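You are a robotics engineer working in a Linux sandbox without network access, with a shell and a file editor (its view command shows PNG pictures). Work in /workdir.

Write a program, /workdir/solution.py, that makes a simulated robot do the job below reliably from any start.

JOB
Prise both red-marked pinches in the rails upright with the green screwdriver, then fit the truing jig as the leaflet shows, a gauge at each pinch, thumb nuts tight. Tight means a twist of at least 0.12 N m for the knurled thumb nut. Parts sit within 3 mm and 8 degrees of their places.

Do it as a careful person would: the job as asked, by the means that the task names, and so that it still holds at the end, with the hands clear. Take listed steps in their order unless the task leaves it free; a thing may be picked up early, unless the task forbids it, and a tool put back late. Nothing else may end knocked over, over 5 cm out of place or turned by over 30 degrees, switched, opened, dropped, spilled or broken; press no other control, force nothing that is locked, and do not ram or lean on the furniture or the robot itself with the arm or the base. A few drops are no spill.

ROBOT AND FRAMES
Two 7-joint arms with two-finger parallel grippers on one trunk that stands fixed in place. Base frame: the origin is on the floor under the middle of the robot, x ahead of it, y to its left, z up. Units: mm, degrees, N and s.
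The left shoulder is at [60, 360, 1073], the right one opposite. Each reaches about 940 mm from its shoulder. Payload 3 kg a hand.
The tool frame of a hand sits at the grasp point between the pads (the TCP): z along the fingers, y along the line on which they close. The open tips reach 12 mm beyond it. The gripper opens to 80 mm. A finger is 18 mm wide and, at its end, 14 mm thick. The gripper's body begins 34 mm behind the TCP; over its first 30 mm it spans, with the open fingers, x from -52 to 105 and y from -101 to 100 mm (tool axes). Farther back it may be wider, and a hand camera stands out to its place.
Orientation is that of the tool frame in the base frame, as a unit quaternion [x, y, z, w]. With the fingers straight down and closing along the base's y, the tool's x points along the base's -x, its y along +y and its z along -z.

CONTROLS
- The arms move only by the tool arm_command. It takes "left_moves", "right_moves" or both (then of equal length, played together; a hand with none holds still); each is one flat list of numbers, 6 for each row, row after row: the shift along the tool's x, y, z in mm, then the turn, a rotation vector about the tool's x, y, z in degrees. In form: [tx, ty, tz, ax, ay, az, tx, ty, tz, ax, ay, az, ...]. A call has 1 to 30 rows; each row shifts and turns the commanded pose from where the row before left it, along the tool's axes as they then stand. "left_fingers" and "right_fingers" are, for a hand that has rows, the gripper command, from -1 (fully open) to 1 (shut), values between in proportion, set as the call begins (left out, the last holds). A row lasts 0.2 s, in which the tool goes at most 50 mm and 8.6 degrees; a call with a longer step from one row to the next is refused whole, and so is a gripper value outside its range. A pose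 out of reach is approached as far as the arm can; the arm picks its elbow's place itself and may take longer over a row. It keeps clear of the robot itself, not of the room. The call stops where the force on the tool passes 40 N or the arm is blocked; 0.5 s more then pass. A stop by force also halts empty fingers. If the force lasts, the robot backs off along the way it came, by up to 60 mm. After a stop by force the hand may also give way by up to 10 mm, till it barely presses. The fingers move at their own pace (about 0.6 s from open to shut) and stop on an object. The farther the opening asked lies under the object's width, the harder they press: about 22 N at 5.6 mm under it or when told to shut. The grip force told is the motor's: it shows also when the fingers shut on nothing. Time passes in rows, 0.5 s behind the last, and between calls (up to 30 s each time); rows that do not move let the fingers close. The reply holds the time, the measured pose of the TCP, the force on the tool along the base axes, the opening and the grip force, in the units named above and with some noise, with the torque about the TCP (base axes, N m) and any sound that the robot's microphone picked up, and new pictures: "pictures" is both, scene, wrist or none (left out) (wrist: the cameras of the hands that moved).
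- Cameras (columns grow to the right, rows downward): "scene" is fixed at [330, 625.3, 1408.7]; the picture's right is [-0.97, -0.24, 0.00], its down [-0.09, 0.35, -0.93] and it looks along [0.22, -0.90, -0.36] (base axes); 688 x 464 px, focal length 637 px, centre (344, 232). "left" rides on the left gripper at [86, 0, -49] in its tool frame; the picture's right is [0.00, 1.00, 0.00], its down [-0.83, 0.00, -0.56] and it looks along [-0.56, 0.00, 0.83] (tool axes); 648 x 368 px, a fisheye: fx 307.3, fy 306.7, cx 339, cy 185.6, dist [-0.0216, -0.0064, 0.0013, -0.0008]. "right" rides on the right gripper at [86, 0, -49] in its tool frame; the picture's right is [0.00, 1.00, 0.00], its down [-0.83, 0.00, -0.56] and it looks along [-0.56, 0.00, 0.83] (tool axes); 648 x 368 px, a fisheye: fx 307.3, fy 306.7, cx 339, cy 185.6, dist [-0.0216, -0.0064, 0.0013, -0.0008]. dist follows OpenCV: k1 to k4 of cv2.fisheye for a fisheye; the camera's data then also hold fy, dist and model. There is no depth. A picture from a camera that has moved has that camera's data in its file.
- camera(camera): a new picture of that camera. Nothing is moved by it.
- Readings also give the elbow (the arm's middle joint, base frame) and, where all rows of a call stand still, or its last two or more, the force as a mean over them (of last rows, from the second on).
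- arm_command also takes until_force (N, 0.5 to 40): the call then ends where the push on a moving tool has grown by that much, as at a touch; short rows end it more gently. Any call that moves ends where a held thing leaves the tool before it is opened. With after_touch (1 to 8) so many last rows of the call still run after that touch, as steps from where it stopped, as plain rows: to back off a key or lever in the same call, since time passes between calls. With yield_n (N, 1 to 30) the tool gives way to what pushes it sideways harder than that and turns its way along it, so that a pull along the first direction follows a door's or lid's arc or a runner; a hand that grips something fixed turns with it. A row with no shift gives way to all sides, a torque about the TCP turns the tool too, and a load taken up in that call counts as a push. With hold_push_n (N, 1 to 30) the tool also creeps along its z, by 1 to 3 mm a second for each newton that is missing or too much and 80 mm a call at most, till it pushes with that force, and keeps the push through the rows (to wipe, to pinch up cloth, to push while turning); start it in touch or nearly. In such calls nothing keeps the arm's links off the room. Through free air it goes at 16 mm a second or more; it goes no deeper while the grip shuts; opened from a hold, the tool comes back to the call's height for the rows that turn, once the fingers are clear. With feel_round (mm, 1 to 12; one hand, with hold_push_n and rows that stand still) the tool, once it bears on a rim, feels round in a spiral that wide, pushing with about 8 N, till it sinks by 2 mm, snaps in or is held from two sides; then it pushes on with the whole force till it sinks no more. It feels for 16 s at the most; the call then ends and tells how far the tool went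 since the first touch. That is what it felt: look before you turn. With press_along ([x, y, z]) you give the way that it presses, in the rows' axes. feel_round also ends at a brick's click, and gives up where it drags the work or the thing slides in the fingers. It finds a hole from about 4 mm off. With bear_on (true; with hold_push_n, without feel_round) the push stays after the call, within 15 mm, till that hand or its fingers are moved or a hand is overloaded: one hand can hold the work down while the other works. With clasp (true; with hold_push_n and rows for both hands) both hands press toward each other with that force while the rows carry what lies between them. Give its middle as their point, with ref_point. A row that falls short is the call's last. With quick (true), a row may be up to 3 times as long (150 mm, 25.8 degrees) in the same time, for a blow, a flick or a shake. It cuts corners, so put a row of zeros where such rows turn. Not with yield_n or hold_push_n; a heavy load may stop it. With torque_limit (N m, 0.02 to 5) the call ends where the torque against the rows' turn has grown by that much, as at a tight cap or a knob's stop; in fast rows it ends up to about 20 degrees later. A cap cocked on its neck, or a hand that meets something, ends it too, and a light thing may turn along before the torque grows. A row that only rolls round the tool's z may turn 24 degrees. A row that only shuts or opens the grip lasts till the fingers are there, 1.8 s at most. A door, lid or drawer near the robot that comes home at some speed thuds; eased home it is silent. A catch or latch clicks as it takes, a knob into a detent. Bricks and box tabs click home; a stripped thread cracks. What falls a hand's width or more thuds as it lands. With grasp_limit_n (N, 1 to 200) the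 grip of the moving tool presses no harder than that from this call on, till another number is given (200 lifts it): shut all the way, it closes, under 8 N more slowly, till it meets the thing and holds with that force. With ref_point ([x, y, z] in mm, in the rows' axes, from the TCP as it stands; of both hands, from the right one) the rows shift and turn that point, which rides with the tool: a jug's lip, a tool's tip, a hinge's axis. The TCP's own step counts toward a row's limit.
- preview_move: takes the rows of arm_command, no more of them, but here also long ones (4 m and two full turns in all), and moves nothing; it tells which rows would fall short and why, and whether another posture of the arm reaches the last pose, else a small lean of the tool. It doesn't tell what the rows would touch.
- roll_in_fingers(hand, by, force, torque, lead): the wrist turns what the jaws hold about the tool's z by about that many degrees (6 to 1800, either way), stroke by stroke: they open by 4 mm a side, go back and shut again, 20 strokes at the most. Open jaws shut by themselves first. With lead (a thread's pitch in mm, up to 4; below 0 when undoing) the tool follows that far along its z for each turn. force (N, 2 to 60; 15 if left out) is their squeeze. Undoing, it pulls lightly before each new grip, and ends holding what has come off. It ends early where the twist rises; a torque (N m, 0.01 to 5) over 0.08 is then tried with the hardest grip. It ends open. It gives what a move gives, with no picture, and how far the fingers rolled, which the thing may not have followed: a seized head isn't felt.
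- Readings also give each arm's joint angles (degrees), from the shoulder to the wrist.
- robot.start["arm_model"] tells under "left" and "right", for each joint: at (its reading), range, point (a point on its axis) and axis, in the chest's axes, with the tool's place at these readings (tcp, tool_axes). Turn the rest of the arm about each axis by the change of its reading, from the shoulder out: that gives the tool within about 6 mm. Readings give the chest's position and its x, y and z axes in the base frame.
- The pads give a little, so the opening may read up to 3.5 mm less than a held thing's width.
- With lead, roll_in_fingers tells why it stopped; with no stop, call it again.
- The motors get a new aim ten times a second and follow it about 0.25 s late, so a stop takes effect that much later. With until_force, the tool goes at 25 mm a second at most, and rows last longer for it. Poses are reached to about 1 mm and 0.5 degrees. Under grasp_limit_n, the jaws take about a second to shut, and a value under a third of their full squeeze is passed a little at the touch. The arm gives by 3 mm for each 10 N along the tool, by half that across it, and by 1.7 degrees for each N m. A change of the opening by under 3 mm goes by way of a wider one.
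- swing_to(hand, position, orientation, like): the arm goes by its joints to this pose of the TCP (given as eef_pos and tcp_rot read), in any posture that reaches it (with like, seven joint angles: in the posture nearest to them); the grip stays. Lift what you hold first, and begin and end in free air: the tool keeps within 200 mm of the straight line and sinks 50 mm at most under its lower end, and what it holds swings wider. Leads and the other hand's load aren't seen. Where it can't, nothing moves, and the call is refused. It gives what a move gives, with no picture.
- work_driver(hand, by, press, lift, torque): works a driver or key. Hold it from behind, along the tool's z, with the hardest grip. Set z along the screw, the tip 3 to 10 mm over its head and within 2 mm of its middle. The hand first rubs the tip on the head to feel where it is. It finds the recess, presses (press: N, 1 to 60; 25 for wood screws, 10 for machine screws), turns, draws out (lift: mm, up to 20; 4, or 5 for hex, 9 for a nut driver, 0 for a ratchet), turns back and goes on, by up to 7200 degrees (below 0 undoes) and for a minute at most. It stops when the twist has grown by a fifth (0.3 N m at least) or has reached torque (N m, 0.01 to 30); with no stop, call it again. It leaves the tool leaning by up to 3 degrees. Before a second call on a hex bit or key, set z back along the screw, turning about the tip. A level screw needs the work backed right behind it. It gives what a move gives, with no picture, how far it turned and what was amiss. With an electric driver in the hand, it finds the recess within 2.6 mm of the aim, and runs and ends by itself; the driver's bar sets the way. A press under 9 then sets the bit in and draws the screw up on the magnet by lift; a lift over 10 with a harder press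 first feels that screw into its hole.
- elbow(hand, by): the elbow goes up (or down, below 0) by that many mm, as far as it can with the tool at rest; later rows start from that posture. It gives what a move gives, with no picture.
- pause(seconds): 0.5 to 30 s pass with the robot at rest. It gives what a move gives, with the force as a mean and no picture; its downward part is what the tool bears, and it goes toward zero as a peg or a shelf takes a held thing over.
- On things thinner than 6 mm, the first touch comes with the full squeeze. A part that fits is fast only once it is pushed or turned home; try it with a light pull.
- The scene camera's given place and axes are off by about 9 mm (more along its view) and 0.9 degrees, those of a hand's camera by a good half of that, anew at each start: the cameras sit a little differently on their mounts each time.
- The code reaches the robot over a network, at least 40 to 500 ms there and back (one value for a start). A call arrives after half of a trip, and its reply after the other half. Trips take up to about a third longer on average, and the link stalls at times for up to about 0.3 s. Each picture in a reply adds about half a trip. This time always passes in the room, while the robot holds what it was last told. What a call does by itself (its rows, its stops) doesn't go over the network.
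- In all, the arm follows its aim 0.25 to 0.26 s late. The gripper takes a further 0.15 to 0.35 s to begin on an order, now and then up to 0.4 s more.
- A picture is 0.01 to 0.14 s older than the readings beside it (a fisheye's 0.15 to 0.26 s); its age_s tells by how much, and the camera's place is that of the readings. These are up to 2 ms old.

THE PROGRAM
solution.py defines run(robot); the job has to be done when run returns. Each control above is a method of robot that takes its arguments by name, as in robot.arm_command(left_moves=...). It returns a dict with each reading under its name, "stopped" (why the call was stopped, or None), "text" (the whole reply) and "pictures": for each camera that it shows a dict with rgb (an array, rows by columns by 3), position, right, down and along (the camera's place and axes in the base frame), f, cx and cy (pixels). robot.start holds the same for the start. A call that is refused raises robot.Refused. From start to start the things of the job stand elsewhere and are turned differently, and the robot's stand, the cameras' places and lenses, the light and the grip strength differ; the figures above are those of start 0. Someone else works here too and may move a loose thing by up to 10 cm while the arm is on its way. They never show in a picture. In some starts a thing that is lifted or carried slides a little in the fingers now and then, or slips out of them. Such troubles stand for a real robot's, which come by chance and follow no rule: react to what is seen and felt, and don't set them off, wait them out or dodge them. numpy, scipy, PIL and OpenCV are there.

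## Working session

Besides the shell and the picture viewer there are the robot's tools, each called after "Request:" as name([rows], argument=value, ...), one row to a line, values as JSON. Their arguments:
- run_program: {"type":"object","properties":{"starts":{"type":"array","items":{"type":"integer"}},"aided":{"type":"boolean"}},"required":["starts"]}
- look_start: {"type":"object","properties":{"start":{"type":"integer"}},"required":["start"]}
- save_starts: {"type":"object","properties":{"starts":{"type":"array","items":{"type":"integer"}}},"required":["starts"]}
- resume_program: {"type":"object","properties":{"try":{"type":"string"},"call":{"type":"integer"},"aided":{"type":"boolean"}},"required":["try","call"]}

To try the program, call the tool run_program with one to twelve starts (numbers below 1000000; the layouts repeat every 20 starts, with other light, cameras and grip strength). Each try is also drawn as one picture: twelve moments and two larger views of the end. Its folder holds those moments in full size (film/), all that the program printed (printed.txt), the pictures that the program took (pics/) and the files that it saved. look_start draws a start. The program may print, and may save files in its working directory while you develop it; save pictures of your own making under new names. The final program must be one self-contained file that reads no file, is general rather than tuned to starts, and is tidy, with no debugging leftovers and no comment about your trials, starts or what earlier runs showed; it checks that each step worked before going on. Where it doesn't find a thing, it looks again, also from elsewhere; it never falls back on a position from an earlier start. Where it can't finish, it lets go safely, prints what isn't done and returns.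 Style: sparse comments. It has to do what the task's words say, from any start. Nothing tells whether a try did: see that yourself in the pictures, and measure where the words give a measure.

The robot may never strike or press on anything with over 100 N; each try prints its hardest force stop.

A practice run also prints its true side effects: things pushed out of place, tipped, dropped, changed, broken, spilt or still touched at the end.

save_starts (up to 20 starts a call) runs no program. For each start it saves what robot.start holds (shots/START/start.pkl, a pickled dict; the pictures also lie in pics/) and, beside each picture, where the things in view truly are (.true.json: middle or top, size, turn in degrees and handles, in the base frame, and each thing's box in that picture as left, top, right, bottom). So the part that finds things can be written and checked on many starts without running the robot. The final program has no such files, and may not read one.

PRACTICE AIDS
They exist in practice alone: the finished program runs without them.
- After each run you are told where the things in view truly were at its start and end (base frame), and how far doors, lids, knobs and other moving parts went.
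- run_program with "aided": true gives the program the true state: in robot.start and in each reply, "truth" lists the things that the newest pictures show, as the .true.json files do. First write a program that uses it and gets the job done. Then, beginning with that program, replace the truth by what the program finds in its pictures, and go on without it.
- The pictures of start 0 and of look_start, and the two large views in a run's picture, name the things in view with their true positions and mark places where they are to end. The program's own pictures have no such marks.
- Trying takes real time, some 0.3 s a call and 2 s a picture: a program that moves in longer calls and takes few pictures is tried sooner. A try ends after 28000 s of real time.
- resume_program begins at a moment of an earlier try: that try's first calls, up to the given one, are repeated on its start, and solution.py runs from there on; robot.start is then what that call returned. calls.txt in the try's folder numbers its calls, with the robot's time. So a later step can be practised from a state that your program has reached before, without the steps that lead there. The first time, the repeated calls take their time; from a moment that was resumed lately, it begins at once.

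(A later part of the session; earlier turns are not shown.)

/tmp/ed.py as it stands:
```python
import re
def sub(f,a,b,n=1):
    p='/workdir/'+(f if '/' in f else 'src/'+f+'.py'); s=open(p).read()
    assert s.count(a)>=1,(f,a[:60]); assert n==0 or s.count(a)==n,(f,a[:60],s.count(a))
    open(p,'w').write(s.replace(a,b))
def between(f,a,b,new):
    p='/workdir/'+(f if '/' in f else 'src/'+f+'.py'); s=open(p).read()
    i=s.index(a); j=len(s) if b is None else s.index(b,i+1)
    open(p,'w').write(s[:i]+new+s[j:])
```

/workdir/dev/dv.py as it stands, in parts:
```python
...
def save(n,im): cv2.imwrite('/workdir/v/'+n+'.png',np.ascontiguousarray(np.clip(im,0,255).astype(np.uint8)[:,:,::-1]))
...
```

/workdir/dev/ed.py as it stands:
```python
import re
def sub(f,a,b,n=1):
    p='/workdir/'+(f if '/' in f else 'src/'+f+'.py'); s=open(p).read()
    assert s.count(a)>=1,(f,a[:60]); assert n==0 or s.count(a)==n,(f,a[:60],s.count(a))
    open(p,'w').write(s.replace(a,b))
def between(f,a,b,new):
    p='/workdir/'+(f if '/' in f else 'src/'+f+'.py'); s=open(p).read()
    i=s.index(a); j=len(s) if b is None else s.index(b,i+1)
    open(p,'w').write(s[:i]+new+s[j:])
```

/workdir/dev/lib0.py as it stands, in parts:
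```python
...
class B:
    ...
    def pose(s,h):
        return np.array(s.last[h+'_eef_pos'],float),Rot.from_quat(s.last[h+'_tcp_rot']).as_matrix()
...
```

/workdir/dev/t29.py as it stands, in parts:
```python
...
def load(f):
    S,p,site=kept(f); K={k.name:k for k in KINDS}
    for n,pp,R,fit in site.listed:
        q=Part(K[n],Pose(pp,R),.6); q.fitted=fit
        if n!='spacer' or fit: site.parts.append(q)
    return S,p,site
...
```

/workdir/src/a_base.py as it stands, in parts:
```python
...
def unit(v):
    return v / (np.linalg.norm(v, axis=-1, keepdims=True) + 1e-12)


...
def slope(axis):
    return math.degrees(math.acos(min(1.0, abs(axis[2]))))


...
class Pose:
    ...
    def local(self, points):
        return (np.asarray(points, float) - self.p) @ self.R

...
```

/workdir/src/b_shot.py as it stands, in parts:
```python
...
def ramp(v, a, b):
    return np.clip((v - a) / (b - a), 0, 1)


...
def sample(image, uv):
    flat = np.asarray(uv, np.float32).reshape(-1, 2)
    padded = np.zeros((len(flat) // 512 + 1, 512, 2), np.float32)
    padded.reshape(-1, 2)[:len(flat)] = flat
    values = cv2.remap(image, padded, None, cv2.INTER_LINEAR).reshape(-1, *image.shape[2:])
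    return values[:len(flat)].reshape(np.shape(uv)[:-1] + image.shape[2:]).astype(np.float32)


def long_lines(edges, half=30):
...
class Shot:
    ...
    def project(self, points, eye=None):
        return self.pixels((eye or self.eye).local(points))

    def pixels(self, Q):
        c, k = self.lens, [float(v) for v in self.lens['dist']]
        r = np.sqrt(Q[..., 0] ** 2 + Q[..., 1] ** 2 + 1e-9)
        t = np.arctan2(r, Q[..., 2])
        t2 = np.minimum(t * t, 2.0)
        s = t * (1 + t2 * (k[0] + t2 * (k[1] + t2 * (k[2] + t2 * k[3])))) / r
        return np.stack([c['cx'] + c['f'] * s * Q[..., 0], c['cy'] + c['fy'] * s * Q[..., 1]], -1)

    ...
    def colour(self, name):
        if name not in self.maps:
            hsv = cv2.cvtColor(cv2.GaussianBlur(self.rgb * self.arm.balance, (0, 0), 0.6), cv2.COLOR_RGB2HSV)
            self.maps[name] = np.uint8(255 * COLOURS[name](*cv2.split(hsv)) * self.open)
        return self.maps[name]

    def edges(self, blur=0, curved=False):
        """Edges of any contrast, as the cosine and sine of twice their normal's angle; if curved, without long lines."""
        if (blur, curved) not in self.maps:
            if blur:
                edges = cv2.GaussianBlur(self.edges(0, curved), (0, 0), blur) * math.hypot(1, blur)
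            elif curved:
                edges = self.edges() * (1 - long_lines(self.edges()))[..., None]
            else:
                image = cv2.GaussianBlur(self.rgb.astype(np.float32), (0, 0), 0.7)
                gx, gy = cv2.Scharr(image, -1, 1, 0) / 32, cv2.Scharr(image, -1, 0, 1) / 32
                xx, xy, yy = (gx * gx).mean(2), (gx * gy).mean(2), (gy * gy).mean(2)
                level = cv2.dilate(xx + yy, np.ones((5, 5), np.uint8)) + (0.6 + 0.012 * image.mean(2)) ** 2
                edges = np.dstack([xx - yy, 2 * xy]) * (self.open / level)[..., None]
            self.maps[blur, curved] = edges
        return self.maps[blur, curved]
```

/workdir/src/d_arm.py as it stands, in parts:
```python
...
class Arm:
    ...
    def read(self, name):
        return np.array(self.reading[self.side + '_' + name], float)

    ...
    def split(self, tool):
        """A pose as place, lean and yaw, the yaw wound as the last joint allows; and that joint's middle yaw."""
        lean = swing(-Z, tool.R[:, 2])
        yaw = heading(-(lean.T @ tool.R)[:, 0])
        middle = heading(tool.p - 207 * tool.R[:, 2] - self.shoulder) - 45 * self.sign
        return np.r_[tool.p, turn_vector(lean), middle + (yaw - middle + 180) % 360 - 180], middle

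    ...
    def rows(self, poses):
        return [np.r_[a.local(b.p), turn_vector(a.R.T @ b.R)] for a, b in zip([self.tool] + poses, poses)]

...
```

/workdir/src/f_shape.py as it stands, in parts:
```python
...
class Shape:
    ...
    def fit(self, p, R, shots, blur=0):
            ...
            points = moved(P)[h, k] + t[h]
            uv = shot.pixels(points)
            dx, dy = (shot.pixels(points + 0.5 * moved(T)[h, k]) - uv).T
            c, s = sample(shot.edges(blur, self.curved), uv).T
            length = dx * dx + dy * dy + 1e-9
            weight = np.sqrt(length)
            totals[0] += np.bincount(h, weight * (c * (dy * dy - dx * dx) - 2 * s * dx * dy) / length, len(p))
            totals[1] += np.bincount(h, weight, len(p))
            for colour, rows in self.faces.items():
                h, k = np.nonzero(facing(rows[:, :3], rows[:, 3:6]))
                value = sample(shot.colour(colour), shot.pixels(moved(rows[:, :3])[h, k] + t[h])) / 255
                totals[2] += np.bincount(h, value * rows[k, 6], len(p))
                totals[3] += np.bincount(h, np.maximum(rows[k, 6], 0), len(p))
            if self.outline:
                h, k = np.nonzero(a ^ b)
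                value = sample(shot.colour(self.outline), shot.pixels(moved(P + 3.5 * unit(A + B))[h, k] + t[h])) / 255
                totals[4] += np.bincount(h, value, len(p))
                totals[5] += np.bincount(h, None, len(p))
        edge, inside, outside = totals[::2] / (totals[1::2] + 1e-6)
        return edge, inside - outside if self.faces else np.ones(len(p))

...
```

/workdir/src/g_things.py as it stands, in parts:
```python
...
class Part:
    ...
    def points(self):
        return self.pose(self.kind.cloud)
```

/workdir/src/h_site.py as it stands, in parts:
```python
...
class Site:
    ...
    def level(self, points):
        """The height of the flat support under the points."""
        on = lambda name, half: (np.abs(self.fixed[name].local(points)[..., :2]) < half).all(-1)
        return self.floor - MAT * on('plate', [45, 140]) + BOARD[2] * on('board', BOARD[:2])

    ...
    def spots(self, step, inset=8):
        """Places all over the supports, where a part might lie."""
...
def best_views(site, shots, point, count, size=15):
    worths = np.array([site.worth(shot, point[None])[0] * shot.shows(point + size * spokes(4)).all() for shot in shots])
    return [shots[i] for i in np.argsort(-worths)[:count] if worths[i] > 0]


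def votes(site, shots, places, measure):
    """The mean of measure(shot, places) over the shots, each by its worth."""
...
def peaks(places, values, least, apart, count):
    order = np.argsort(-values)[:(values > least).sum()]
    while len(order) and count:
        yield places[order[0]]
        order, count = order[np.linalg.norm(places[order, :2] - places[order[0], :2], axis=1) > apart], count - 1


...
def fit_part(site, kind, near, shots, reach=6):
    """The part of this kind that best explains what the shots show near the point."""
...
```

```bash
cd /workdir; cp src/f_shape.py /tmp/f_shape_old.py; python3 - <<'E'
exec(open('/workdir/dev/ed.py').read())
between('f_shape','''            for colour, rows in self.faces.items():''','''            if self.outline:''','''            for colour, rows in self.faces.items():
                h, k = np.nonzero(facing(rows[:, :3], rows[:, 3:6]))
                value = sample(shot.colour(colour), shot.pixels(moved(rows[:, :3])[h, k] + t[h])) / 255
                weight = rows[k, 6] * ramp((unit(eye) @ rows[:, 3:6].T)[h, k], 0, 0.6)
                totals[2] += np.bincount(h, value * weight, len(p))
                totals[3] += np.bincount(h, np.maximum(weight, 0), len(p))
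''')
sub('b_shot','''    def edges(self, blur=0''','''    def clutter(self):
        """How dense the strong edges are, apart from long lines."""
        if 'clutter' not in self.maps:
            image = np.log(cv2.GaussianBlur(self.rgb.mean(2, np.float32), (0, 0), 1) + 12)
            strong = ramp(np.hypot(cv2.Scharr(image, -1, 1, 0), cv2.Scharr(image, -1, 0, 1)) / 32, 0.02, 0.05)
            plain = cv2.erode(self.open * (1 - long_lines(self.edges())), np.ones((5, 5), np.uint8))
            self.maps['clutter'] = cv2.GaussianBlur(strong * plain, (0, 0), 7)
        return self.maps['clutter']

    def edges(self, blur=0''')
E
cat > dev/t31.py <<'E'
exec(open('/workdir/dev/t29.py').read().split('if __name__')[0])
if sys.argv[1]=='s': kind,true,F=SPACER,np.array([527,-284,969.]),['78/survey001','78/search010','78/search015']
else: kind,true,F=ROLLER,np.array([411,-225,977.]),['72/survey001','72/search004','72/search005']
for f in F:
    S,p,site=load('data/r019/%s.pkl'%f); t=time.time()
    P=site.spots(2.2)+kind.half[0]*Z
    v=np.exp(votes(site,S,P,lambda shot,P: 3+np.log(0.01+sample(shot.clutter(),shot.project(P))))-3)
    if f==F[1]:
        im=np.zeros((230,340)); L=site.fixed['tray'].local(P); im[np.int32((226-L[:,0])/2),np.int32((336-L[:,1])/2)]=v*500; im=cv2.dilate(im,np.ones((2,2)));  save('c'+sys.argv[1],cv2.resize(np.dstack([im]*3),None,fx=1.5,fy=1.5))
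    Q=site.points(); Q=Q[Q[:,2]>site.level(Q)+0.5]
    free=cKDTree(Q[:,:2]).query(P[:,:2])[0]>kind.half[2]; P,v=P[free],v[free]
    tv=v[np.linalg.norm(P-true,axis=1)<7].max(); pk=list(peaks(P,v,tv-1e-6,14,200))
    print(f,len(S),'%.0fs'%(time.time()-t),'true %.2f rank %d top %.2f'%(tv,len(pk),v.max()),pk[-1]-true,flush=True)
    V=best_views(site,S,true,3,10); q=fit_part(site,kind,true,V); print('   fit',round(q.score,2),round(slope(q.pose.R[:,2])),q.pose.p-true)
E
export OMP_NUM_THREADS=1; python3 dev/t31.py r > /tmp/b.txt 2>&1 & python3 dev/t31.py s; wait; cat /tmp/b.txt; python3 -c "
import cv2,numpy as np
cv2.imwrite('v/a.png',np.hstack([cv2.imread('v/cs.png'),cv2.imread('v/cr.png')]))"
```

```text
78/survey001 30 4s true 0.59 rank 6 top 0.70 [ 1.18 -2.24  0.88]
   fit 0.31 90 [ 0.27 -0.38  0.88]
78/search010 25 3s true 0.64 rank 4 top 0.70 [ 3.37 -2.25  0.88]
   fit 0.26 90 [ 0.2  -0.34  0.88]
78/search015 25 3s true 0.68 rank 1 top 0.68 [ 1.18 -2.24  0.88]
   fit 0.29 90 [ 0.4  -0.58  0.88]
72/survey001 30 4s true 0.59 rank 5 top 0.66 [-2.23  3.95  0.59]
   fit 0.02 90 [-0.16  0.17  0.59]
72/search004 25 3s true 0.58 rank 5 top 0.66 [-2.23 10.54  0.59]
   fit 0.3 90 [-0.11  0.28  0.59]
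72/search005 25 3s true 0.66 rank 3 top 0.71 [-2.23 10.54  0.59]
   fit 0.19 90 [ 0.08 -0.42  0.59]
```

View /workdir/v/a.png

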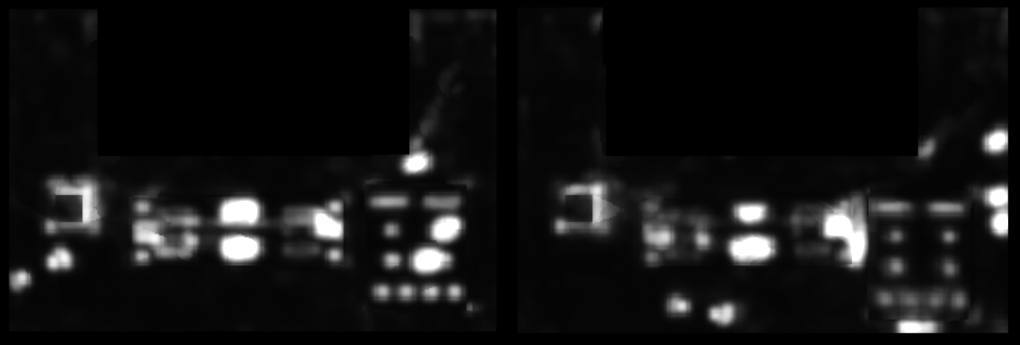

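```bash
cd /workdir; ls; ls src dev data; wc -l src/*.py; cat build.sh; cat /tmp/f.sh
```

```text
__pycache__
build.sh
data
dev
pics
runs
shots
solution.py
src
start0
truth_tab.py
v
data:
cal20.pkl
cal21.pkl
cal22.pkl
cal23.pkl
cal25.pkl
cal26.pkl
cal27.pkl
cal28.pkl
cal30.pkl
cal31.pkl
d20.pkl
d21.pkl
d22.pkl
d23.pkl
d25.pkl
d26.pkl
d27.pkl
d28.pkl
d30.pkl
d31.pkl
exp1.pkl
pre0.pkl
pre0cal.pkl
pre2.pkl
pre2cal.pkl
pre4.pkl
pre4cal.pkl
r016
r018
r019

dev:
cal0.py
cal1.py
cal_s0_left.pkl
col.pkl
collect.py
cov.py
crop.py
debug.py
dv.py
ed.py
exp1.py
geo.py
harness.py
ik.py
layouts.py
lib0.py
o0
o1
pool.py
prelim.py
sheet.py
t1.py
t10.py
t11.py
t12.py
t13.py
t14.py
t15.py
t16.py
t2.py
t20.py
t21.py
t22.py
t23.py
t24.py
t25.py
t26.py
t27.py
t28.py
t29.py
t3.py
t30.py
t31.py
t4.py
t5.py
t6.py
t7.py
t8.py
t9.py
vis.py

src:
a_base.py
b_shot.py
c_space.py
d_arm.py
e_cal.py
f_shape.py
g_things.py
h_site.py
i_bench.py
j_grasp.py
k_parts.py
l_driver.py
z_run.py
   91 src/a_base.py
  123 src/b_shot.py
   61 src/c_space.py
  164 src/d_arm.py
   86 src/e_cal.py
  109 src/f_shape.py
  182 src/g_things.py
  203 src/h_site.py
  224 src/i_bench.py
  185 src/j_grasp.py
  269 src/k_parts.py
  227 src/l_driver.py
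   39 src/z_run.py
 1963 total
#!/bin/bash
cd /workdir; cat src/*.py dev/debug.py > solution.py; python3 -m py_compile solution.py
f () 
{ 
    sed -n "/stow/,\$p" data/r019/$1/log.txt | grep -v "elbow\|stow" | sed -E 's/np.float64//g; s/  */ /g; s/; the commanded pose is now the measured one//; s/([0-9]\.[0-9]{2})[0-9]+/\1/g' | cut -c1-130
}
```

```bash
cd /workdir; cat src/a_base.py src/b_shot.py src/c_space.py
```

```text
"""Prises both pinches in the rails upright and fits the truing jig."""
import collections
import itertools
import math

import cv2
import numpy as np
from scipy.optimize import least_squares
from scipy.spatial import cKDTree
from scipy.spatial.transform import Rotation

X, Y, Z = np.eye(3)
DOWN = np.diag([-1.0, 1.0, -1.0])
LENS = np.array([86.0, 0.0, -49.0])
GAZE = np.array([-0.5629, 0.0, 0.8266])


class Trouble(Exception):
    pass


def turn(axis, degrees):
    return Rotation.from_rotvec(np.radians(degrees) * np.asarray(axis, float)).as_matrix()


def turn_vector(R):
    return np.degrees(Rotation.from_matrix(R).as_rotvec())


def unit(v):
    return v / (np.linalg.norm(v, axis=-1, keepdims=True) + 1e-12)


def swing(a, b):
    """The shortest rotation that takes direction a to direction b."""
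    c = np.cross(a, b)
    return turn(unit(c), math.degrees(math.atan2(np.linalg.norm(c), a @ b)))


def heading(v):
    return math.degrees(math.atan2(v[1], v[0]))


def slope(axis):
    return math.degrees(math.acos(min(1.0, abs(axis[2]))))


def grid(*axes):
    return np.stack(np.meshgrid(*axes, indexing='ij'), -1).reshape(-1, len(axes))


def steps(a, b, step):
    return np.linspace(a, b, int(math.ceil(abs(b - a) / step)) + 1)


def spokes(count):
    a = np.arange(count) * 2 * np.pi / count
    return np.c_[np.cos(a), np.sin(a), np.zeros(count)]


class Pose:
    def __init__(self, p, R=None):
        self.p = np.array(p, float)
        self.R = np.eye(3) if R is None else np.array(R, float)

    def __call__(self, points):
        return np.asarray(points, float) @ self.R.T + self.p

    def __matmul__(self, other):
        return Pose(self(other.p), self.R @ other.R)

    def inverse(self):
        return Pose(-self.p @ self.R, self.R.T)

    def local(self, points):
        return (np.asarray(points, float) - self.p) @ self.R

    def shifted(self, d):
        return Pose(self.p + d, self.R)

    def swung(self, Q, about):
        return Pose(about + Q @ (self.p - about), Q @ self.R)


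def flat_pose(x, y, z, yaw):
    return Pose([x, y, z], turn(Z, yaw))


def hand_turn(yaw, pitch=0.0):
    """Fingers down; at yaw 0 the camera is on the robot's side, and pitch lifts it."""
    return turn(Z, yaw) @ turn(Y, pitch) @ DOWN


# ---------------------------------------------------------------- pictures

def ramp(v, a, b):
    return np.clip((v - a) / (b - a), 0, 1)


def band(v, a, b, c, d):
    return ramp(v, a, b) * ramp(v, d, c)


# How well hue, saturation and value fit each colour.
COLOURS = {
    'red': lambda h, s, v: ramp(np.abs((h + 178) % 360 - 180), 22, 14) * ramp(s, 0.22, 0.38) * ramp(v, 25, 45),
    'brass': lambda h, s, v: np.maximum(band(h, 22, 30, 58, 68) * ramp(s + v / 1300, 0.64, 0.73) * ramp(v, 15, 30),
                                        0.6 * ramp(v, 205, 220) * np.maximum(ramp(s, 0.15, 0.1), ramp(h, 46, 52))),
    'wood': lambda h, s, v: band(h, 15, 25, 48, 58) * band(s, 0.12, 0.25, 0.68, 0.85) * ramp(v, 40, 70),
    'green': lambda h, s, v: band(h, 65, 85, 160, 180) * ramp(s, 0.1, 0.22) * ramp(v, 12, 25),
    'blue': lambda h, s, v: band(h, 185, 200, 230, 245) * ramp(s, 0.18, 0.32) * ramp(v, 25, 45),
    'white': lambda h, s, v: ramp(s, 0.38, 0.26) * ramp(v, 70, 120),
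    'steel': lambda h, s, v: ramp(s, 0.5, 0.3) * ramp(v, 25, 60),
    'black': lambda h, s, v: ramp(s * v, 34, 18) * ramp(v, 170, 120),
}


def sample(image, uv):
    flat = np.asarray(uv, np.float32).reshape(-1, 2)
    padded = np.zeros((len(flat) // 512 + 1, 512, 2), np.float32)
    padded.reshape(-1, 2)[:len(flat)] = flat
    values = cv2.remap(image, padded, None, cv2.INTER_LINEAR).reshape(-1, *image.shape[2:])
    return values[:len(flat)].reshape(np.shape(uv)[:-1] + image.shape[2:]).astype(np.float32)


def long_lines(edges, half=30):
    c, s = cv2.split(edges)
    least, lines = np.maximum(0.2, 0.85 * np.hypot(c, s)), np.zeros(c.shape, np.uint8)
    for a in np.radians(np.arange(0, 180, 5)):
        along = cv2.dilate(np.uint8(c * math.cos(2 * a) + s * math.sin(2 * a) > least), np.ones((3, 3), np.uint8))
        x, y = round(-half * math.sin(a)), round(half * math.cos(a))
        line = cv2.line(np.zeros((2 * half + 1,) * 2, np.uint8), (half - x, half - y), (half + x, half + y), 1)
        lines |= cv2.morphologyEx(along, cv2.MORPH_OPEN, line, borderValue=0)
    return lines


class Shot:
    """A picture of a hand's camera."""

    def __init__(self, data, arm):
        self.arm, self.lens, self.rgb = arm, data, np.asarray(data['rgb'], np.uint8)
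        self.tool, self.opening = arm.tool, arm.opening
        axes = Rotation.from_matrix(np.array([data['right'], data['down'], data['along']]).T)
        self.given = Pose(data['position'], axes.as_matrix())
        self.remount()

    def mounted(self, mount):
        return self.given @ Pose(mount[:3], turn(mount[3:], 1))

    def remount(self):
        c = self.lens
        self.eye, self.maps = self.mounted(self.arm.mount), {}
        self.open = np.zeros(self.rgb.shape[:2], np.uint8)
        cv2.circle(self.open, (round(c['cx']), round(c['cy'])), round(1.03 * c['f']), 1, -1)
        self.open[[0, -1]] = self.open[:, [0, -1]] = 0
        for (low, high), side in itertools.product(FINGER, (-1, 1)):
            P = box_points(np.array(low) - 1.0, np.array(high) + 1.0, 9) + Y * self.opening / 2
            outline = self.project(self.tool(P * [1, side, 1]))
            cv2.fillConvexPoly(self.open, cv2.convexHull(outline.astype(np.int32)), 0)

    def project(self, points, eye=None):
        return self.pixels((eye or self.eye).local(points))

    def pixels(self, Q):
        c, k = self.lens, [float(v) for v in self.lens['dist']]
        r = np.sqrt(Q[..., 0] ** 2 + Q[..., 1] ** 2 + 1e-9)
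        t = np.arctan2(r, Q[..., 2])
        t2 = np.minimum(t * t, 2.0)
        s = t * (1 + t2 * (k[0] + t2 * (k[1] + t2 * (k[2] + t2 * k[3])))) / r
        return np.stack([c['cx'] + c['f'] * s * Q[..., 0], c['cy'] + c['fy'] * s * Q[..., 1]], -1)

    def shows(self, points):
        return sample(self.open, self.project(points)) > 0

    def worth(self, points):
        """How good a view this is of the points: near, from above, and not hidden by the fingers."""
        ray = self.eye.p - points
        distance = np.linalg.norm(ray, axis=-1)
        return self.shows(points) * ramp(ray[..., 2] / distance, 0.5, 0.9) * (200 / distance) ** 2

    def plan(self, image, frame, xs, ys, z=0.0):
        """The image as seen square on to a plane of the frame; rows follow x."""
        return sample(image, self.project(frame(grid(xs, ys, [z]))).reshape(len(xs), len(ys), 2))

    def colour(self, name):
        if name not in self.maps:
            hsv = cv2.cvtColor(cv2.GaussianBlur(self.rgb * self.arm.balance, (0, 0), 0.6), cv2.COLOR_RGB2HSV)
            self.maps[name] = np.uint8(255 * COLOURS[name](*cv2.split(hsv)) * self.open)
        return self.maps[name]

    def clutter(self):
        """How dense the strong edges are, apart from long lines."""
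        if 'clutter' not in self.maps:
            image = np.log(cv2.GaussianBlur(self.rgb.mean(2, np.float32), (0, 0), 1) + 12)
            strong = ramp(np.hypot(cv2.Scharr(image, -1, 1, 0), cv2.Scharr(image, -1, 0, 1)) / 32, 0.02, 0.05)
            plain = cv2.erode(self.open * (1 - long_lines(self.edges())), np.ones((5, 5), np.uint8))
            self.maps['clutter'] = cv2.GaussianBlur(strong * plain, (0, 0), 7)
        return self.maps['clutter']

    def edges(self, blur=0, curved=False):
        """Edges of any contrast, as the cosine and sine of twice their normal's angle; if curved, without long lines."""
        if (blur, curved) not in self.maps:
            if blur:
                edges = cv2.GaussianBlur(self.edges(0, curved), (0, 0), blur) * math.hypot(1, blur)
            elif curved:
                edges = self.edges() * (1 - long_lines(self.edges()))[..., None]
            else:
                image = cv2.GaussianBlur(self.rgb.astype(np.float32), (0, 0), 0.7)
                gx, gy = cv2.Scharr(image, -1, 1, 0) / 32, cv2.Scharr(image, -1, 0, 1) / 32
                xx, xy, yy = (gx * gx).mean(2), (gx * gy).mean(2), (gy * gy).mean(2)
                level = cv2.dilate(xx + yy, np.ones((5, 5), np.uint8)) + (0.6 + 0.012 * image.mean(2)) ** 2
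                edges = np.dstack([xx - yy, 2 * xy]) * (self.open / level)[..., None]
            self.maps[blur, curved] = edges
        return self.maps[blur, curved]


# ---------------------------------------------------------------- free space

def box_points(low, high, step):
    P = grid(*[steps(a, b, step) for a, b in zip(low, high)])
    return P[((P == low) | (P == high)).any(1)]


def drum_points(radius, low, high, step=2.5):
    return np.vstack([spokes(int(2 * np.pi * r / step) + 4) * r + Z * z for z in steps(low, high, step)
                      for r in (steps(radius, 1, step) if z in (low, high) else [radius])])


def box_distance(P, low, high):
    q = np.maximum(low - P, P - high)
    return np.linalg.norm(np.maximum(q, 0), axis=-1) + np.minimum(q.max(-1), 0)


# The hand as boxes in the tool frame; a finger's y counts from its pad.
FINGER = np.array([([-9, 0, -6], [9, 14, 12]), ([-10, 0, -16], [10, 20, -6]), ([-10.5, 0, -36], [10.5, 27, -16])])
BODY = np.array([([-33, -101, -100], [33, 101, -34]), ([-52, -45, -100], [33, 45, -45]),
                 ([33, -12, -100], [75, 12, -45]), ([62, -20, -75], [84, 20, -35]), ([62, -20, -75], [97, 20, -44]),
                 ([62, -20, -75], [105, 20, -55]), ([-50, -55, -270], [55, 55, -100])], float)
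CORNERS = grid([0, 1], [0, 1], [0, 1])


def finger_boxes(opening, closed=None):
    """The room that the fingers sweep between the two openings."""
    boxes = FINGER + np.outer([opening if closed is None else closed, opening], Y) / 2
    return np.vstack([boxes, np.sort(boxes * [1, -1, 1], axis=1)])


class Space:
    """Points on the obstacles, over a floor and left of a wall."""

    def __init__(self, points, floor, wall):
        self.points, self.floor, self.wall = points, floor, wall

    def within(self, low, high):
        P = self.points
        for k in (2, 1, 0):
            P = P[(P[:, k] > low[k]) & (P[:, k] < high[k])]
        return Space(P, self.floor, self.wall)

    def gap(self, pose, boxes, limit):
        """How far the boxes, set at the pose, stay from everything, up to the limit."""
        ends = pose(boxes[:, CORNERS, [0, 1, 2]].reshape(-1, 3))
        low, high = ends.min(0), ends.max(0)
        P = pose.local(self.within(low - limit, high + limit).points)
        return min(low[2] - self.floor, low[1] - self.wall, *[box_distance(P, *box).min(initial=limit) for box in boxes])

    def finger_gap(self, tool, boxes):
        """Like gap, but the tips may come nearer to what is under them than to what is beside them."""
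        below = self.gap(tool, boxes, 6)
        return min(4 * below, self.gap(tool.shifted(4 * Z), boxes, 6)) if below > 0 else below

    def line_gap(self, a, b, limit):
        P = self.within(np.minimum(a, b) - limit, np.maximum(a, b) + limit).points - a
        along = np.clip(P @ (b - a) / ((b - a) @ (b - a)), 0, 1)
        return np.linalg.norm(P - np.outer(along, b - a), axis=1).min(initial=limit)
```

```bash
cd /workdir; cat src/d_arm.py src/e_cal.py src/f_shape.py
```

```text
# ---------------------------------------------------------------- arms

STILL = np.zeros(6)


class Arm:
    """One arm. Its load is the Part that it holds, with the pose in the tool frame."""

    def __init__(self, robot, side):
        self.robot, self.side = robot, side
        self.sign = 1 if side == 'left' else -1
        self.reading = robot.start
        self.model = {name: np.array(value) for name, value in robot.start['arm_model'][side].items()}
        self.chest = Pose(robot.start['chest position'])
        self.shoulder = self.chest(self.model['point'][0])
        self.mount, self.balance = np.zeros(6), np.ones(3, np.float32)
        self.rest = Pose(self.shoulder + [270, 20 * self.sign, 227], DOWN)
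        self.load, self.askew = None, False

    def read(self, name):
        return np.array(self.reading[self.side + '_' + name], float)

    @property
    def tool(self):
        return Pose(self.read('eef_pos'), Rotation.from_quat(self.read('tcp_rot')).as_matrix())

    @property
    def opening(self):
        return float(self.read('opening'))

    @property
    def held(self):
        return self.tool @ self.load.pose

    def holding_at(self, pose):
        return pose @ self.load.pose.inverse()

    def split(self, tool):
        """A pose as place, lean and yaw, the yaw wound as the last joint allows; and that joint's middle yaw."""
        lean = swing(-Z, tool.R[:, 2])
        yaw = heading(-(lean.T @ tool.R)[:, 0])
        middle = heading(tool.p - 207 * tool.R[:, 2] - self.shoulder) - 45 * self.sign
        return np.r_[tool.p, turn_vector(lean), middle + (yaw - middle + 180) % 360 - 180], middle

    def strain(self, tool):
        """Near 0 for an easy pose, over 1 for one that the arm can hardly take."""
        state, middle = self.split(tool)
        wrist = tool.local(self.shoulder) + 207 * Z
        reach = math.hypot(math.hypot(*wrist[:2]) - 88, wrist[2])
        return max((reach - 560) / 140, (330 - reach) / 110, (abs(state[6] - middle) - 105) / 45, 0)

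    def effort(self, tool):
        """What it costs to go to the pose and to be there."""
        way = self.split(tool)[0] - self.split(self.tool)[0]
        return np.linalg.norm(way[:3]) / 300 + np.linalg.norm(way[3:]) / 120 + 3 * self.strain(tool) ** 2

    def forearm(self, tool):
        """About where the wrist and the middle of the forearm would be."""
        wrist = tool(88 * unit(tool.local(self.shoulder) * [1, 1, 0]) - 207 * Z)
        line = 0.56 * (self.shoulder - wrist)
        up = unit(np.cross(line, np.cross(Z, line))) * math.sqrt(max(0.0, 393 ** 2 - line @ line))
        return wrist, wrist + 0.6 * (line + up)

    def gap(self, space, tool, limit, opening=None):
        """How far the hand, its load and the forearm would stay from everything."""
        boxes = np.vstack([BODY, finger_boxes(self.opening if opening is None else opening)])
        wrist, middle = self.forearm(tool)
        gap = min(space.gap(tool, boxes, limit), space.line_gap(wrist, middle, 60 + limit) - 60, wrist[1] - space.wall - 100)
        return min(gap, space.gap(tool @ self.load.pose, self.load.kind.boxes, limit)) if self.load else gap

    def linkage(self, angles):
        """The tool's pose, and each joint's place and axis, at these joint angles."""
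        moved, places, axes = self.chest, [], []
        for point, axis, change in zip(self.model['point'], self.model['axis'], angles - self.model['at']):
            places.append(moved(point))
            axes.append(moved.R @ axis)
            moved = moved @ Pose([0, 0, 0]).swung(turn(axis, change), point)
        return moved @ Pose(self.model['tcp'], self.model['tool_axes'].T), np.array(places), np.array(axes)

    def manages(self, space, path):
        """Whether the joints stay in range and the links clear, when the joints turn as little as the path allows."""
        angles, (low, high) = self.read('joint angles'), self.model['range'].T
        slack = min(4, (angles - low).min() - 1, (high - angles).min() - 1)
        for goal in path:
            for _ in range(2):
                tool, places, axes = self.linkage(angles)
                jacobian = np.vstack([np.cross(axes, tool.p - places).T / 300, axes.T])
                miss = np.r_[np.degrees(goal.p - tool.p) / 300, turn_vector(goal.R @ tool.R.T)]
                angles = angles + np.linalg.pinv(jacobian) @ miss
            elbow, wrist = places[3:5]
            if (angles < low + slack).any() or (angles > high - slack).any() or np.linalg.norm(miss) > 2:
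                return False
            if min(elbow[1], wrist[1]) < space.wall + 95 or space.line_gap(wrist, (wrist + elbow) / 2, 60) < 60:
                return False
        return True

    def raise_elbow(self):
        """The elbow strays sideways from move to move; this brings it back up."""
        shoulder, _, _, elbow, wrist, _, _ = self.linkage(self.read('joint angles'))[1]
        if abs((elbow - shoulder) @ unit(np.cross(wrist - shoulder, Z))) > 60:
            self.reading = self.robot.elbow(hand=self.side, by=200)
            note('elbow', self.side, elbow, self.read('elbow'), self.reading['stopped'])

    def points(self):
        hand = [self.tool(box_points(*box, 15)) for box in np.vstack([BODY, finger_boxes(self.opening)])]
        ball = 55 * unit(box_points([-1, -1, -1], [1, 1, 1], 0.7))
        forearm = [p + ball for p in np.linspace(*self.linkage(self.read('joint angles'))[1][3:5], 8)]
        return np.vstack(hand + forearm + ([self.held(self.load.kind.cloud)] if self.load else []))

    def between(self, a, b, step=45.0, degrees=8.0):
        u, v = self.split(a)[0], self.split(b)[0]
        d = v - u
        n = math.ceil(max(np.linalg.norm(d[:3]) / step, 1.05 * np.linalg.norm(d[3:]) / degrees, 1e-3))
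        states = [u + d * (i + 1) / n for i in range(n)]
        return [Pose(s[:3], turn(s[3:6], 1) @ turn(Z, s[6]) @ DOWN) for s in states]

    def through(self, stops, **pace):
        return [p for a, b in zip([self.tool] + stops, stops) for p in self.between(a, b, **pace)]

    def rows(self, poses):
        return [np.r_[a.local(b.p), turn_vector(a.R.T @ b.R)] for a, b in zip([self.tool] + poses, poses)]

    def command(self, rows, **options):
        options[self.side + '_moves'] = [float(v) for row in rows for v in row]
        self.reading = self.robot.arm_command(**options)
        return self.reading['stopped']

    def follow(self, stops, still=2, step=45.0, degrees=8.0, **options):
        """Moves through the stops in straight lines, dwelling at corners; returns why it ended early, if it did."""
        poses = self.through([stop for stop in stops for _ in range(2)][:-1], step=step, degrees=degrees)
        while len(poses) + still > 30:
            count = min(30, len(poses) - 1)
            if self.command(self.rows(poses[:count]), **options):
                return self.reading['stopped']
            poses = self.between(self.tool, poses[count], step, degrees) + poses[count + 1:]
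        return self.command(self.rows(poses) + [STILL] * still, **options)

    def settle(self, tool, within=0.6, tries=5):
        """Goes to a nearby pose, and corrects until it is there."""
        for _ in range(tries):
            miss, twist = self.tool.p - tool.p, np.linalg.norm(turn_vector(self.tool.R.T @ tool.R))
            if max(np.hypot(*miss[:2]), abs(miss[2]) / 2, twist) < within or self.follow([tool], step=12, degrees=4):
                return

    def probe(self, tool, force=4):
        """Goes gently toward the pose; tells whether it touched something on the way."""
        return bool(self.follow([tool], still=1, step=4, until_force=force))

    def press(self, force, direction, rows=(STILL,) * 6, **options):
        return self.command(rows, hold_push_n=force, press_along=[float(v) for v in direction @ self.tool.R], **options)

    def grip(self, opening):
        self.command([STILL] * 5, **{self.side + '_fingers': float(np.clip(1 - opening / 40, -1, 1))})
        return self.opening

    def reaches(self, stops):
        rows = self.rows(self.through(stops, step=150, degrees=30)[:30])
        reply = self.robot.preview_move(**{self.side + '_moves': [float(v) for row in rows for v in row]})
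        return not any('would fall short' in key for key in reply)

    def shoot(self):
        return Shot(self.robot.camera(camera=self.side)['pictures'][self.side], self)


# ---------------------------------------------------------------- calibration

STRIPES = grid([-25, 25], [-85, 85], [0])


def yellowness(shot):
    return shot.rgb @ np.float32([0.5, 0.5, -1])


def stripe_spots(shot, plate):
    """Pairs of a stripe's middle on the plate and its pixel, for the stripes in plain view."""
    xs, ys = steps(-55, 55, 0.5), steps(-135, 135, 0.5)
    r, g, b = np.moveaxis(shot.plan(shot.rgb, plate, xs, ys), -1, 0)
    mask = ((r + g) / 2 - b > 0.13 * (r + g + b) + 8) & (g > 0.68 * r)
    _, _, stats, middles = cv2.connectedComponentsWithStats(mask.astype(np.uint8))
    for (_, _, length, width, area), (column, row) in zip(stats[1:], middles[1:]):
        spot = np.array([xs[0] + row / 2, ys[0] + column / 2, 0])
        stripe = STRIPES[np.argmin(np.linalg.norm(STRIPES - spot, axis=1))]
        if 68 < length < 96 and width < 24 and 600 < area < 1400:
            yield stripe, shot.project(plate(spot))


def stripe_edges(spread):
    along = [[s * (3 + spread), t, 0, s, 0, 0] for s in (-1, 1) for t in np.linspace(-17, 17, 7)]
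    ends = [[t, s * (20 + spread), 0, 0, s, 0] for s in (-1, 1) for t in (-1.5, 0, 1.5)]
    edges = np.array(along + ends)
    return (STRIPES[:, None] + edges[:, :3]).reshape(-1, 3), np.tile(edges[:, 3:], (4, 1))


def measure_stripes(shot, plate):
    """Where the stripes' edges truly lie in the picture: which were seen, pixels and normals."""
    P, N = stripe_edges(0)
    uv = shot.project(plate(P))
    t = unit(shot.project(plate(P + 0.1 * np.cross(N, Z))) - uv)
    n = np.c_[t[:, 1], -t[:, 0]]
    n *= np.sign(((shot.project(plate(P + 0.1 * N)) - uv) * n).sum(1))[:, None]
    across = uv[:, None] + np.linspace(-3.5, 3.5, 29)[:, None] * n[:, None]
    v = sample(yellowness(shot), across)
    inner, outer = v[:, :3].mean(1), v[:, -3:].mean(1)
    shift = ((v.mean(1) - outer) / np.maximum(inner - outer, 1) - 0.5) * 7.25
    seen = (inner > 35) & (outer < -0.06 * inner) & (np.abs(shift) < 2) & shot.shows(plate(P))
    return seen, uv + n * shift[:, None], n


def calibrate(shots, plate):
    """Fits the cameras' mounts and the plate's pose to the plate's yellow stripes."""
    arms = list(dict.fromkeys(s.arm for s in shots))
    x = np.r_[plate.p, heading(plate.R[:, 0]), 0, np.concatenate([a.mount for a in arms])]

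    def seen_at(x, shot, points):
        mount = x[5:].reshape(-1, 6)[arms.index(shot.arm)]
        return shot.project(flat_pose(*x[:4])(points), shot.mounted(mount))

    def spot_errors(x):
        return [seen_at(x, s, stripe) - uv for s, stripe, uv in found]

    def edge_errors(x):
        P = stripe_edges(x[4])[0]
        return [((seen_at(x, s, P) - uv) * n).sum(1)[seen] for s, seen, uv, n in found]

    for errors in (spot_errors, spot_errors, edge_errors, edge_errors):
        if errors is spot_errors:
            found = [(s, *pair) for s in shots for pair in stripe_spots(s, plate)]
        else:
            found = [(s, *measure_stripes(s, plate)) for s in shots]
        prior = np.r_[0, 0, 0, 0, 1, np.tile([0.03] * 3 + [0.5] * 3, len(arms))]
        fit = least_squares(lambda x: np.concatenate(errors(x) + [x * prior]), x, loss='soft_l1', f_scale=0.3)
        x, plate = fit.x, flat_pose(*fit.x[:4])
        for arm, mount in zip(arms, x[5:].reshape(-1, 6)):
            arm.mount = mount
        for shot in shots:
            shot.remount()
    views = [sum(s.arm is arm and seen.sum() > 15 for s, seen, _, _ in found) for arm in arms]
    return plate, min(views) >= 4 and np.median(np.abs(fit.fun)) < 0.3


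def balance_colours(arm, shots, plate):
    """Takes the colour cast out of an arm's pictures, by the grey of the mat round the plate."""
    mat = plate(grid([-120, -95, -70, 70], steps(-140, 140, 10), [-12]))
    shots = [shot for shot in shots if shot.arm is arm]
    seen = np.vstack([sample(shot.rgb, shot.project(mat[shot.worth(mat) > 0])) for shot in shots]) + 1
    arm.balance = np.float32(np.median(seen.mean(1, keepdims=True) / seen, 0))
    for shot in shots:
        shot.maps = {}


# ---------------------------------------------------------------- shapes and their fit to pictures

class Shape:
    """Samples of a thing's edges (point, tangent, two face normals, rounded) and coloured faces.

    outline names a colour that must end at the thing's outline; a curved thing isn't matched to long lines.
    """

    def __init__(self, outline=None, curved=False):
        self.lines = np.zeros((0, 13), np.float32)
        self.faces, self.outline, self.curved = {}, outline, curved

    def line(self, P, T, A, B, rounded=False):
        rows = np.hstack([*np.broadcast_arrays(P, T, A, B), np.full((len(P), 1), rounded)])
        self.lines = np.vstack([self.lines, rows]).astype(np.float32)

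    def face(self, colour, P, N, weight=1.0):
        rows = np.hstack([*np.broadcast_arrays(P, N), np.full((len(P), 1), weight)])
        self.faces[colour] = np.vstack([self.faces.get(colour, rows[:0]), rows]).astype(np.float32)

    def circle(self, radius, z, up, count, middle=(0, 0), outer=False):
        out = spokes(count)
        self.line(out * radius + [*middle, z], np.cross(Z, out), Z * up, out if outer else Z * up)

    def drum(self, radius, low, high, count, colour, bevel=0.0):
        out = spokes(count)
        for z, up in ((low, -1), (high, 1)):
            self.circle(radius - bevel, z, up, count, outer=True)
        for z in (0.7 * low + 0.3 * high, 0.3 * low + 0.7 * high):
            self.line(out * radius + Z * z, Z, out @ turn(Z, 180 / count), out @ turn(Z, -180 / count), True)
        self.face(colour, out[::2] * radius + Z * (low + high) / 2, out[::2])

    def box(self, low, high, step, colour, hidden=None, paint=None):
        """A box, less its side whose normal is hidden; paint is the spacing of its colour samples."""
        bounds, E = np.array([low, high], float), np.eye(3)
        inner = lambda k, gap: (lambda v: (v[1:] + v[:-1]) / 2)(steps(*bounds[:, k], gap))
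        sides = [(k, s, E[k] * (2 * s - 1)) for k in range(3) for s in (0, 1)]
        sides = [side for side in sides if hidden is None or side[2] @ hidden < 1]
        for (i, s, A), (j, t, B) in itertools.combinations(sides, 2):
            if i != j:
                k = 3 - i - j
                self.line(E[i] * bounds[s, i] + E[j] * bounds[t, j] + np.outer(inner(k, step), E[k]), E[k], A, B)
        for i, s, N in sides:
            self.face(colour, grid(*[[bounds[s, i]] if k == i else inner(k, paint or 2 * step) for k in range(3)]), N)

    def fit(self, p, R, shots, blur=0):
        """For each pose, how well edges and colours agree with the shots, each from 0 to 1."""
        totals = np.zeros((6, len(p)))
        P, T, A, B, rounded = np.split(self.lines, [3, 6, 9, 12], axis=1)
        for shot in shots:
            Q = (shot.eye.R.T @ R).astype(np.float32)
            t = shot.eye.local(p).astype(np.float32)
            eye = -np.einsum('hi,hij->hj', t, Q)
            facing = lambda P, N: eye @ N.T - (P * N).sum(1) > 0
            moved = lambda V: (Q.reshape(-1, 3) @ V.T).reshape(len(p), 3, -1).transpose(0, 2, 1)
            a, b = facing(P, A), facing(P, B)
            h, k = np.nonzero(np.where(rounded.T > 0, a ^ b, a | b))
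            points = moved(P)[h, k] + t[h]
            uv = shot.pixels(points)
            dx, dy = (shot.pixels(points + 0.5 * moved(T)[h, k]) - uv).T
            c, s = sample(shot.edges(blur, self.curved), uv).T
            length = dx * dx + dy * dy + 1e-9
            weight = np.sqrt(length)
            totals[0] += np.bincount(h, weight * (c * (dy * dy - dx * dx) - 2 * s * dx * dy) / length, len(p))
            totals[1] += np.bincount(h, weight, len(p))
            for colour, rows in self.faces.items():
                h, k = np.nonzero(facing(rows[:, :3], rows[:, 3:6]))
                value = sample(shot.colour(colour), shot.pixels(moved(rows[:, :3])[h, k] + t[h])) / 255
                weight = rows[k, 6] * ramp((unit(eye) @ rows[:, 3:6].T)[h, k], 0, 0.6)
                totals[2] += np.bincount(h, value * weight, len(p))
                totals[3] += np.bincount(h, np.maximum(weight, 0), len(p))
            if self.outline:
                h, k = np.nonzero(a ^ b)
                value = sample(shot.colour(self.outline), shot.pixels(moved(P + 3.5 * unit(A + B))[h, k] + t[h])) / 255
                totals[4] += np.bincount(h, value, len(p))
                totals[5] += np.bincount(h, None, len(p))
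        edge, inside, outside = totals[::2] / (totals[1::2] + 1e-6)
        return edge, inside - outside if self.faces else np.ones(len(p))

    def score(self, p, R, shots, blur=0):
        parts = [self.fit(p[i:i + 1500], R[i:i + 1500], shots, blur) for i in range(0, len(p), 1500)]
        edge, colour = np.hstack(parts)
        return edge + 0.6 * (colour - 1)

    def refine(self, pose, shots, spread, blurs=(2, 2, 1, 1, 1, 0, 0, 0, 0, 0), count=120, axes=np.eye(3)):
        """Climbs from the pose to a better one; spread is the first step along and about each of the axes."""
        random = np.random.default_rng(0)
        mean, scatter = np.zeros(6), np.diag(np.square(spread, dtype=float))
        poses = lambda D: (pose.p + D[:, :3] @ axes.T, turn(D[:, 3:] @ axes.T, 1) @ pose.R)
        for blur in blurs:
            D = random.multivariate_normal(np.zeros(6), scatter, count)
            best = D[np.argsort(-self.score(*poses(mean + D), shots, blur))[:count // 8]]
            mean, scatter = mean + best.mean(0), 0.3 * scatter + 0.7 * best.T @ best / len(best)
        p, R = poses(mean[None])
        return self.score(p, R, shots)[0], Pose(p[0], R[0])

    def search(self, places, turns, shots, spread, tries=3, blur=2):
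        """The best fit that grows from any of the places in any of the turns."""
        p, R = np.repeat(places, len(turns), 0), np.tile(turns, (len(places), 1, 1))
        scores = self.score(p, R, shots, blur).reshape(len(places), len(turns))
        starts = [Pose(places[scores[:, k].argmax()], turns[k]) for k in np.argsort(-scores.max(0))[:tries]]
        fits = [self.refine(s, shots, spread, (blur, 2, 1, 1, 0), 80) for s in starts]
        return self.refine(max(fits, key=lambda f: f[0])[1], shots, np.array(spread) / 3, (1, 0, 0, 0, 0, 0))


def yaw_turns(angles):
    return np.array([turn(Z, a) for a in angles])
```

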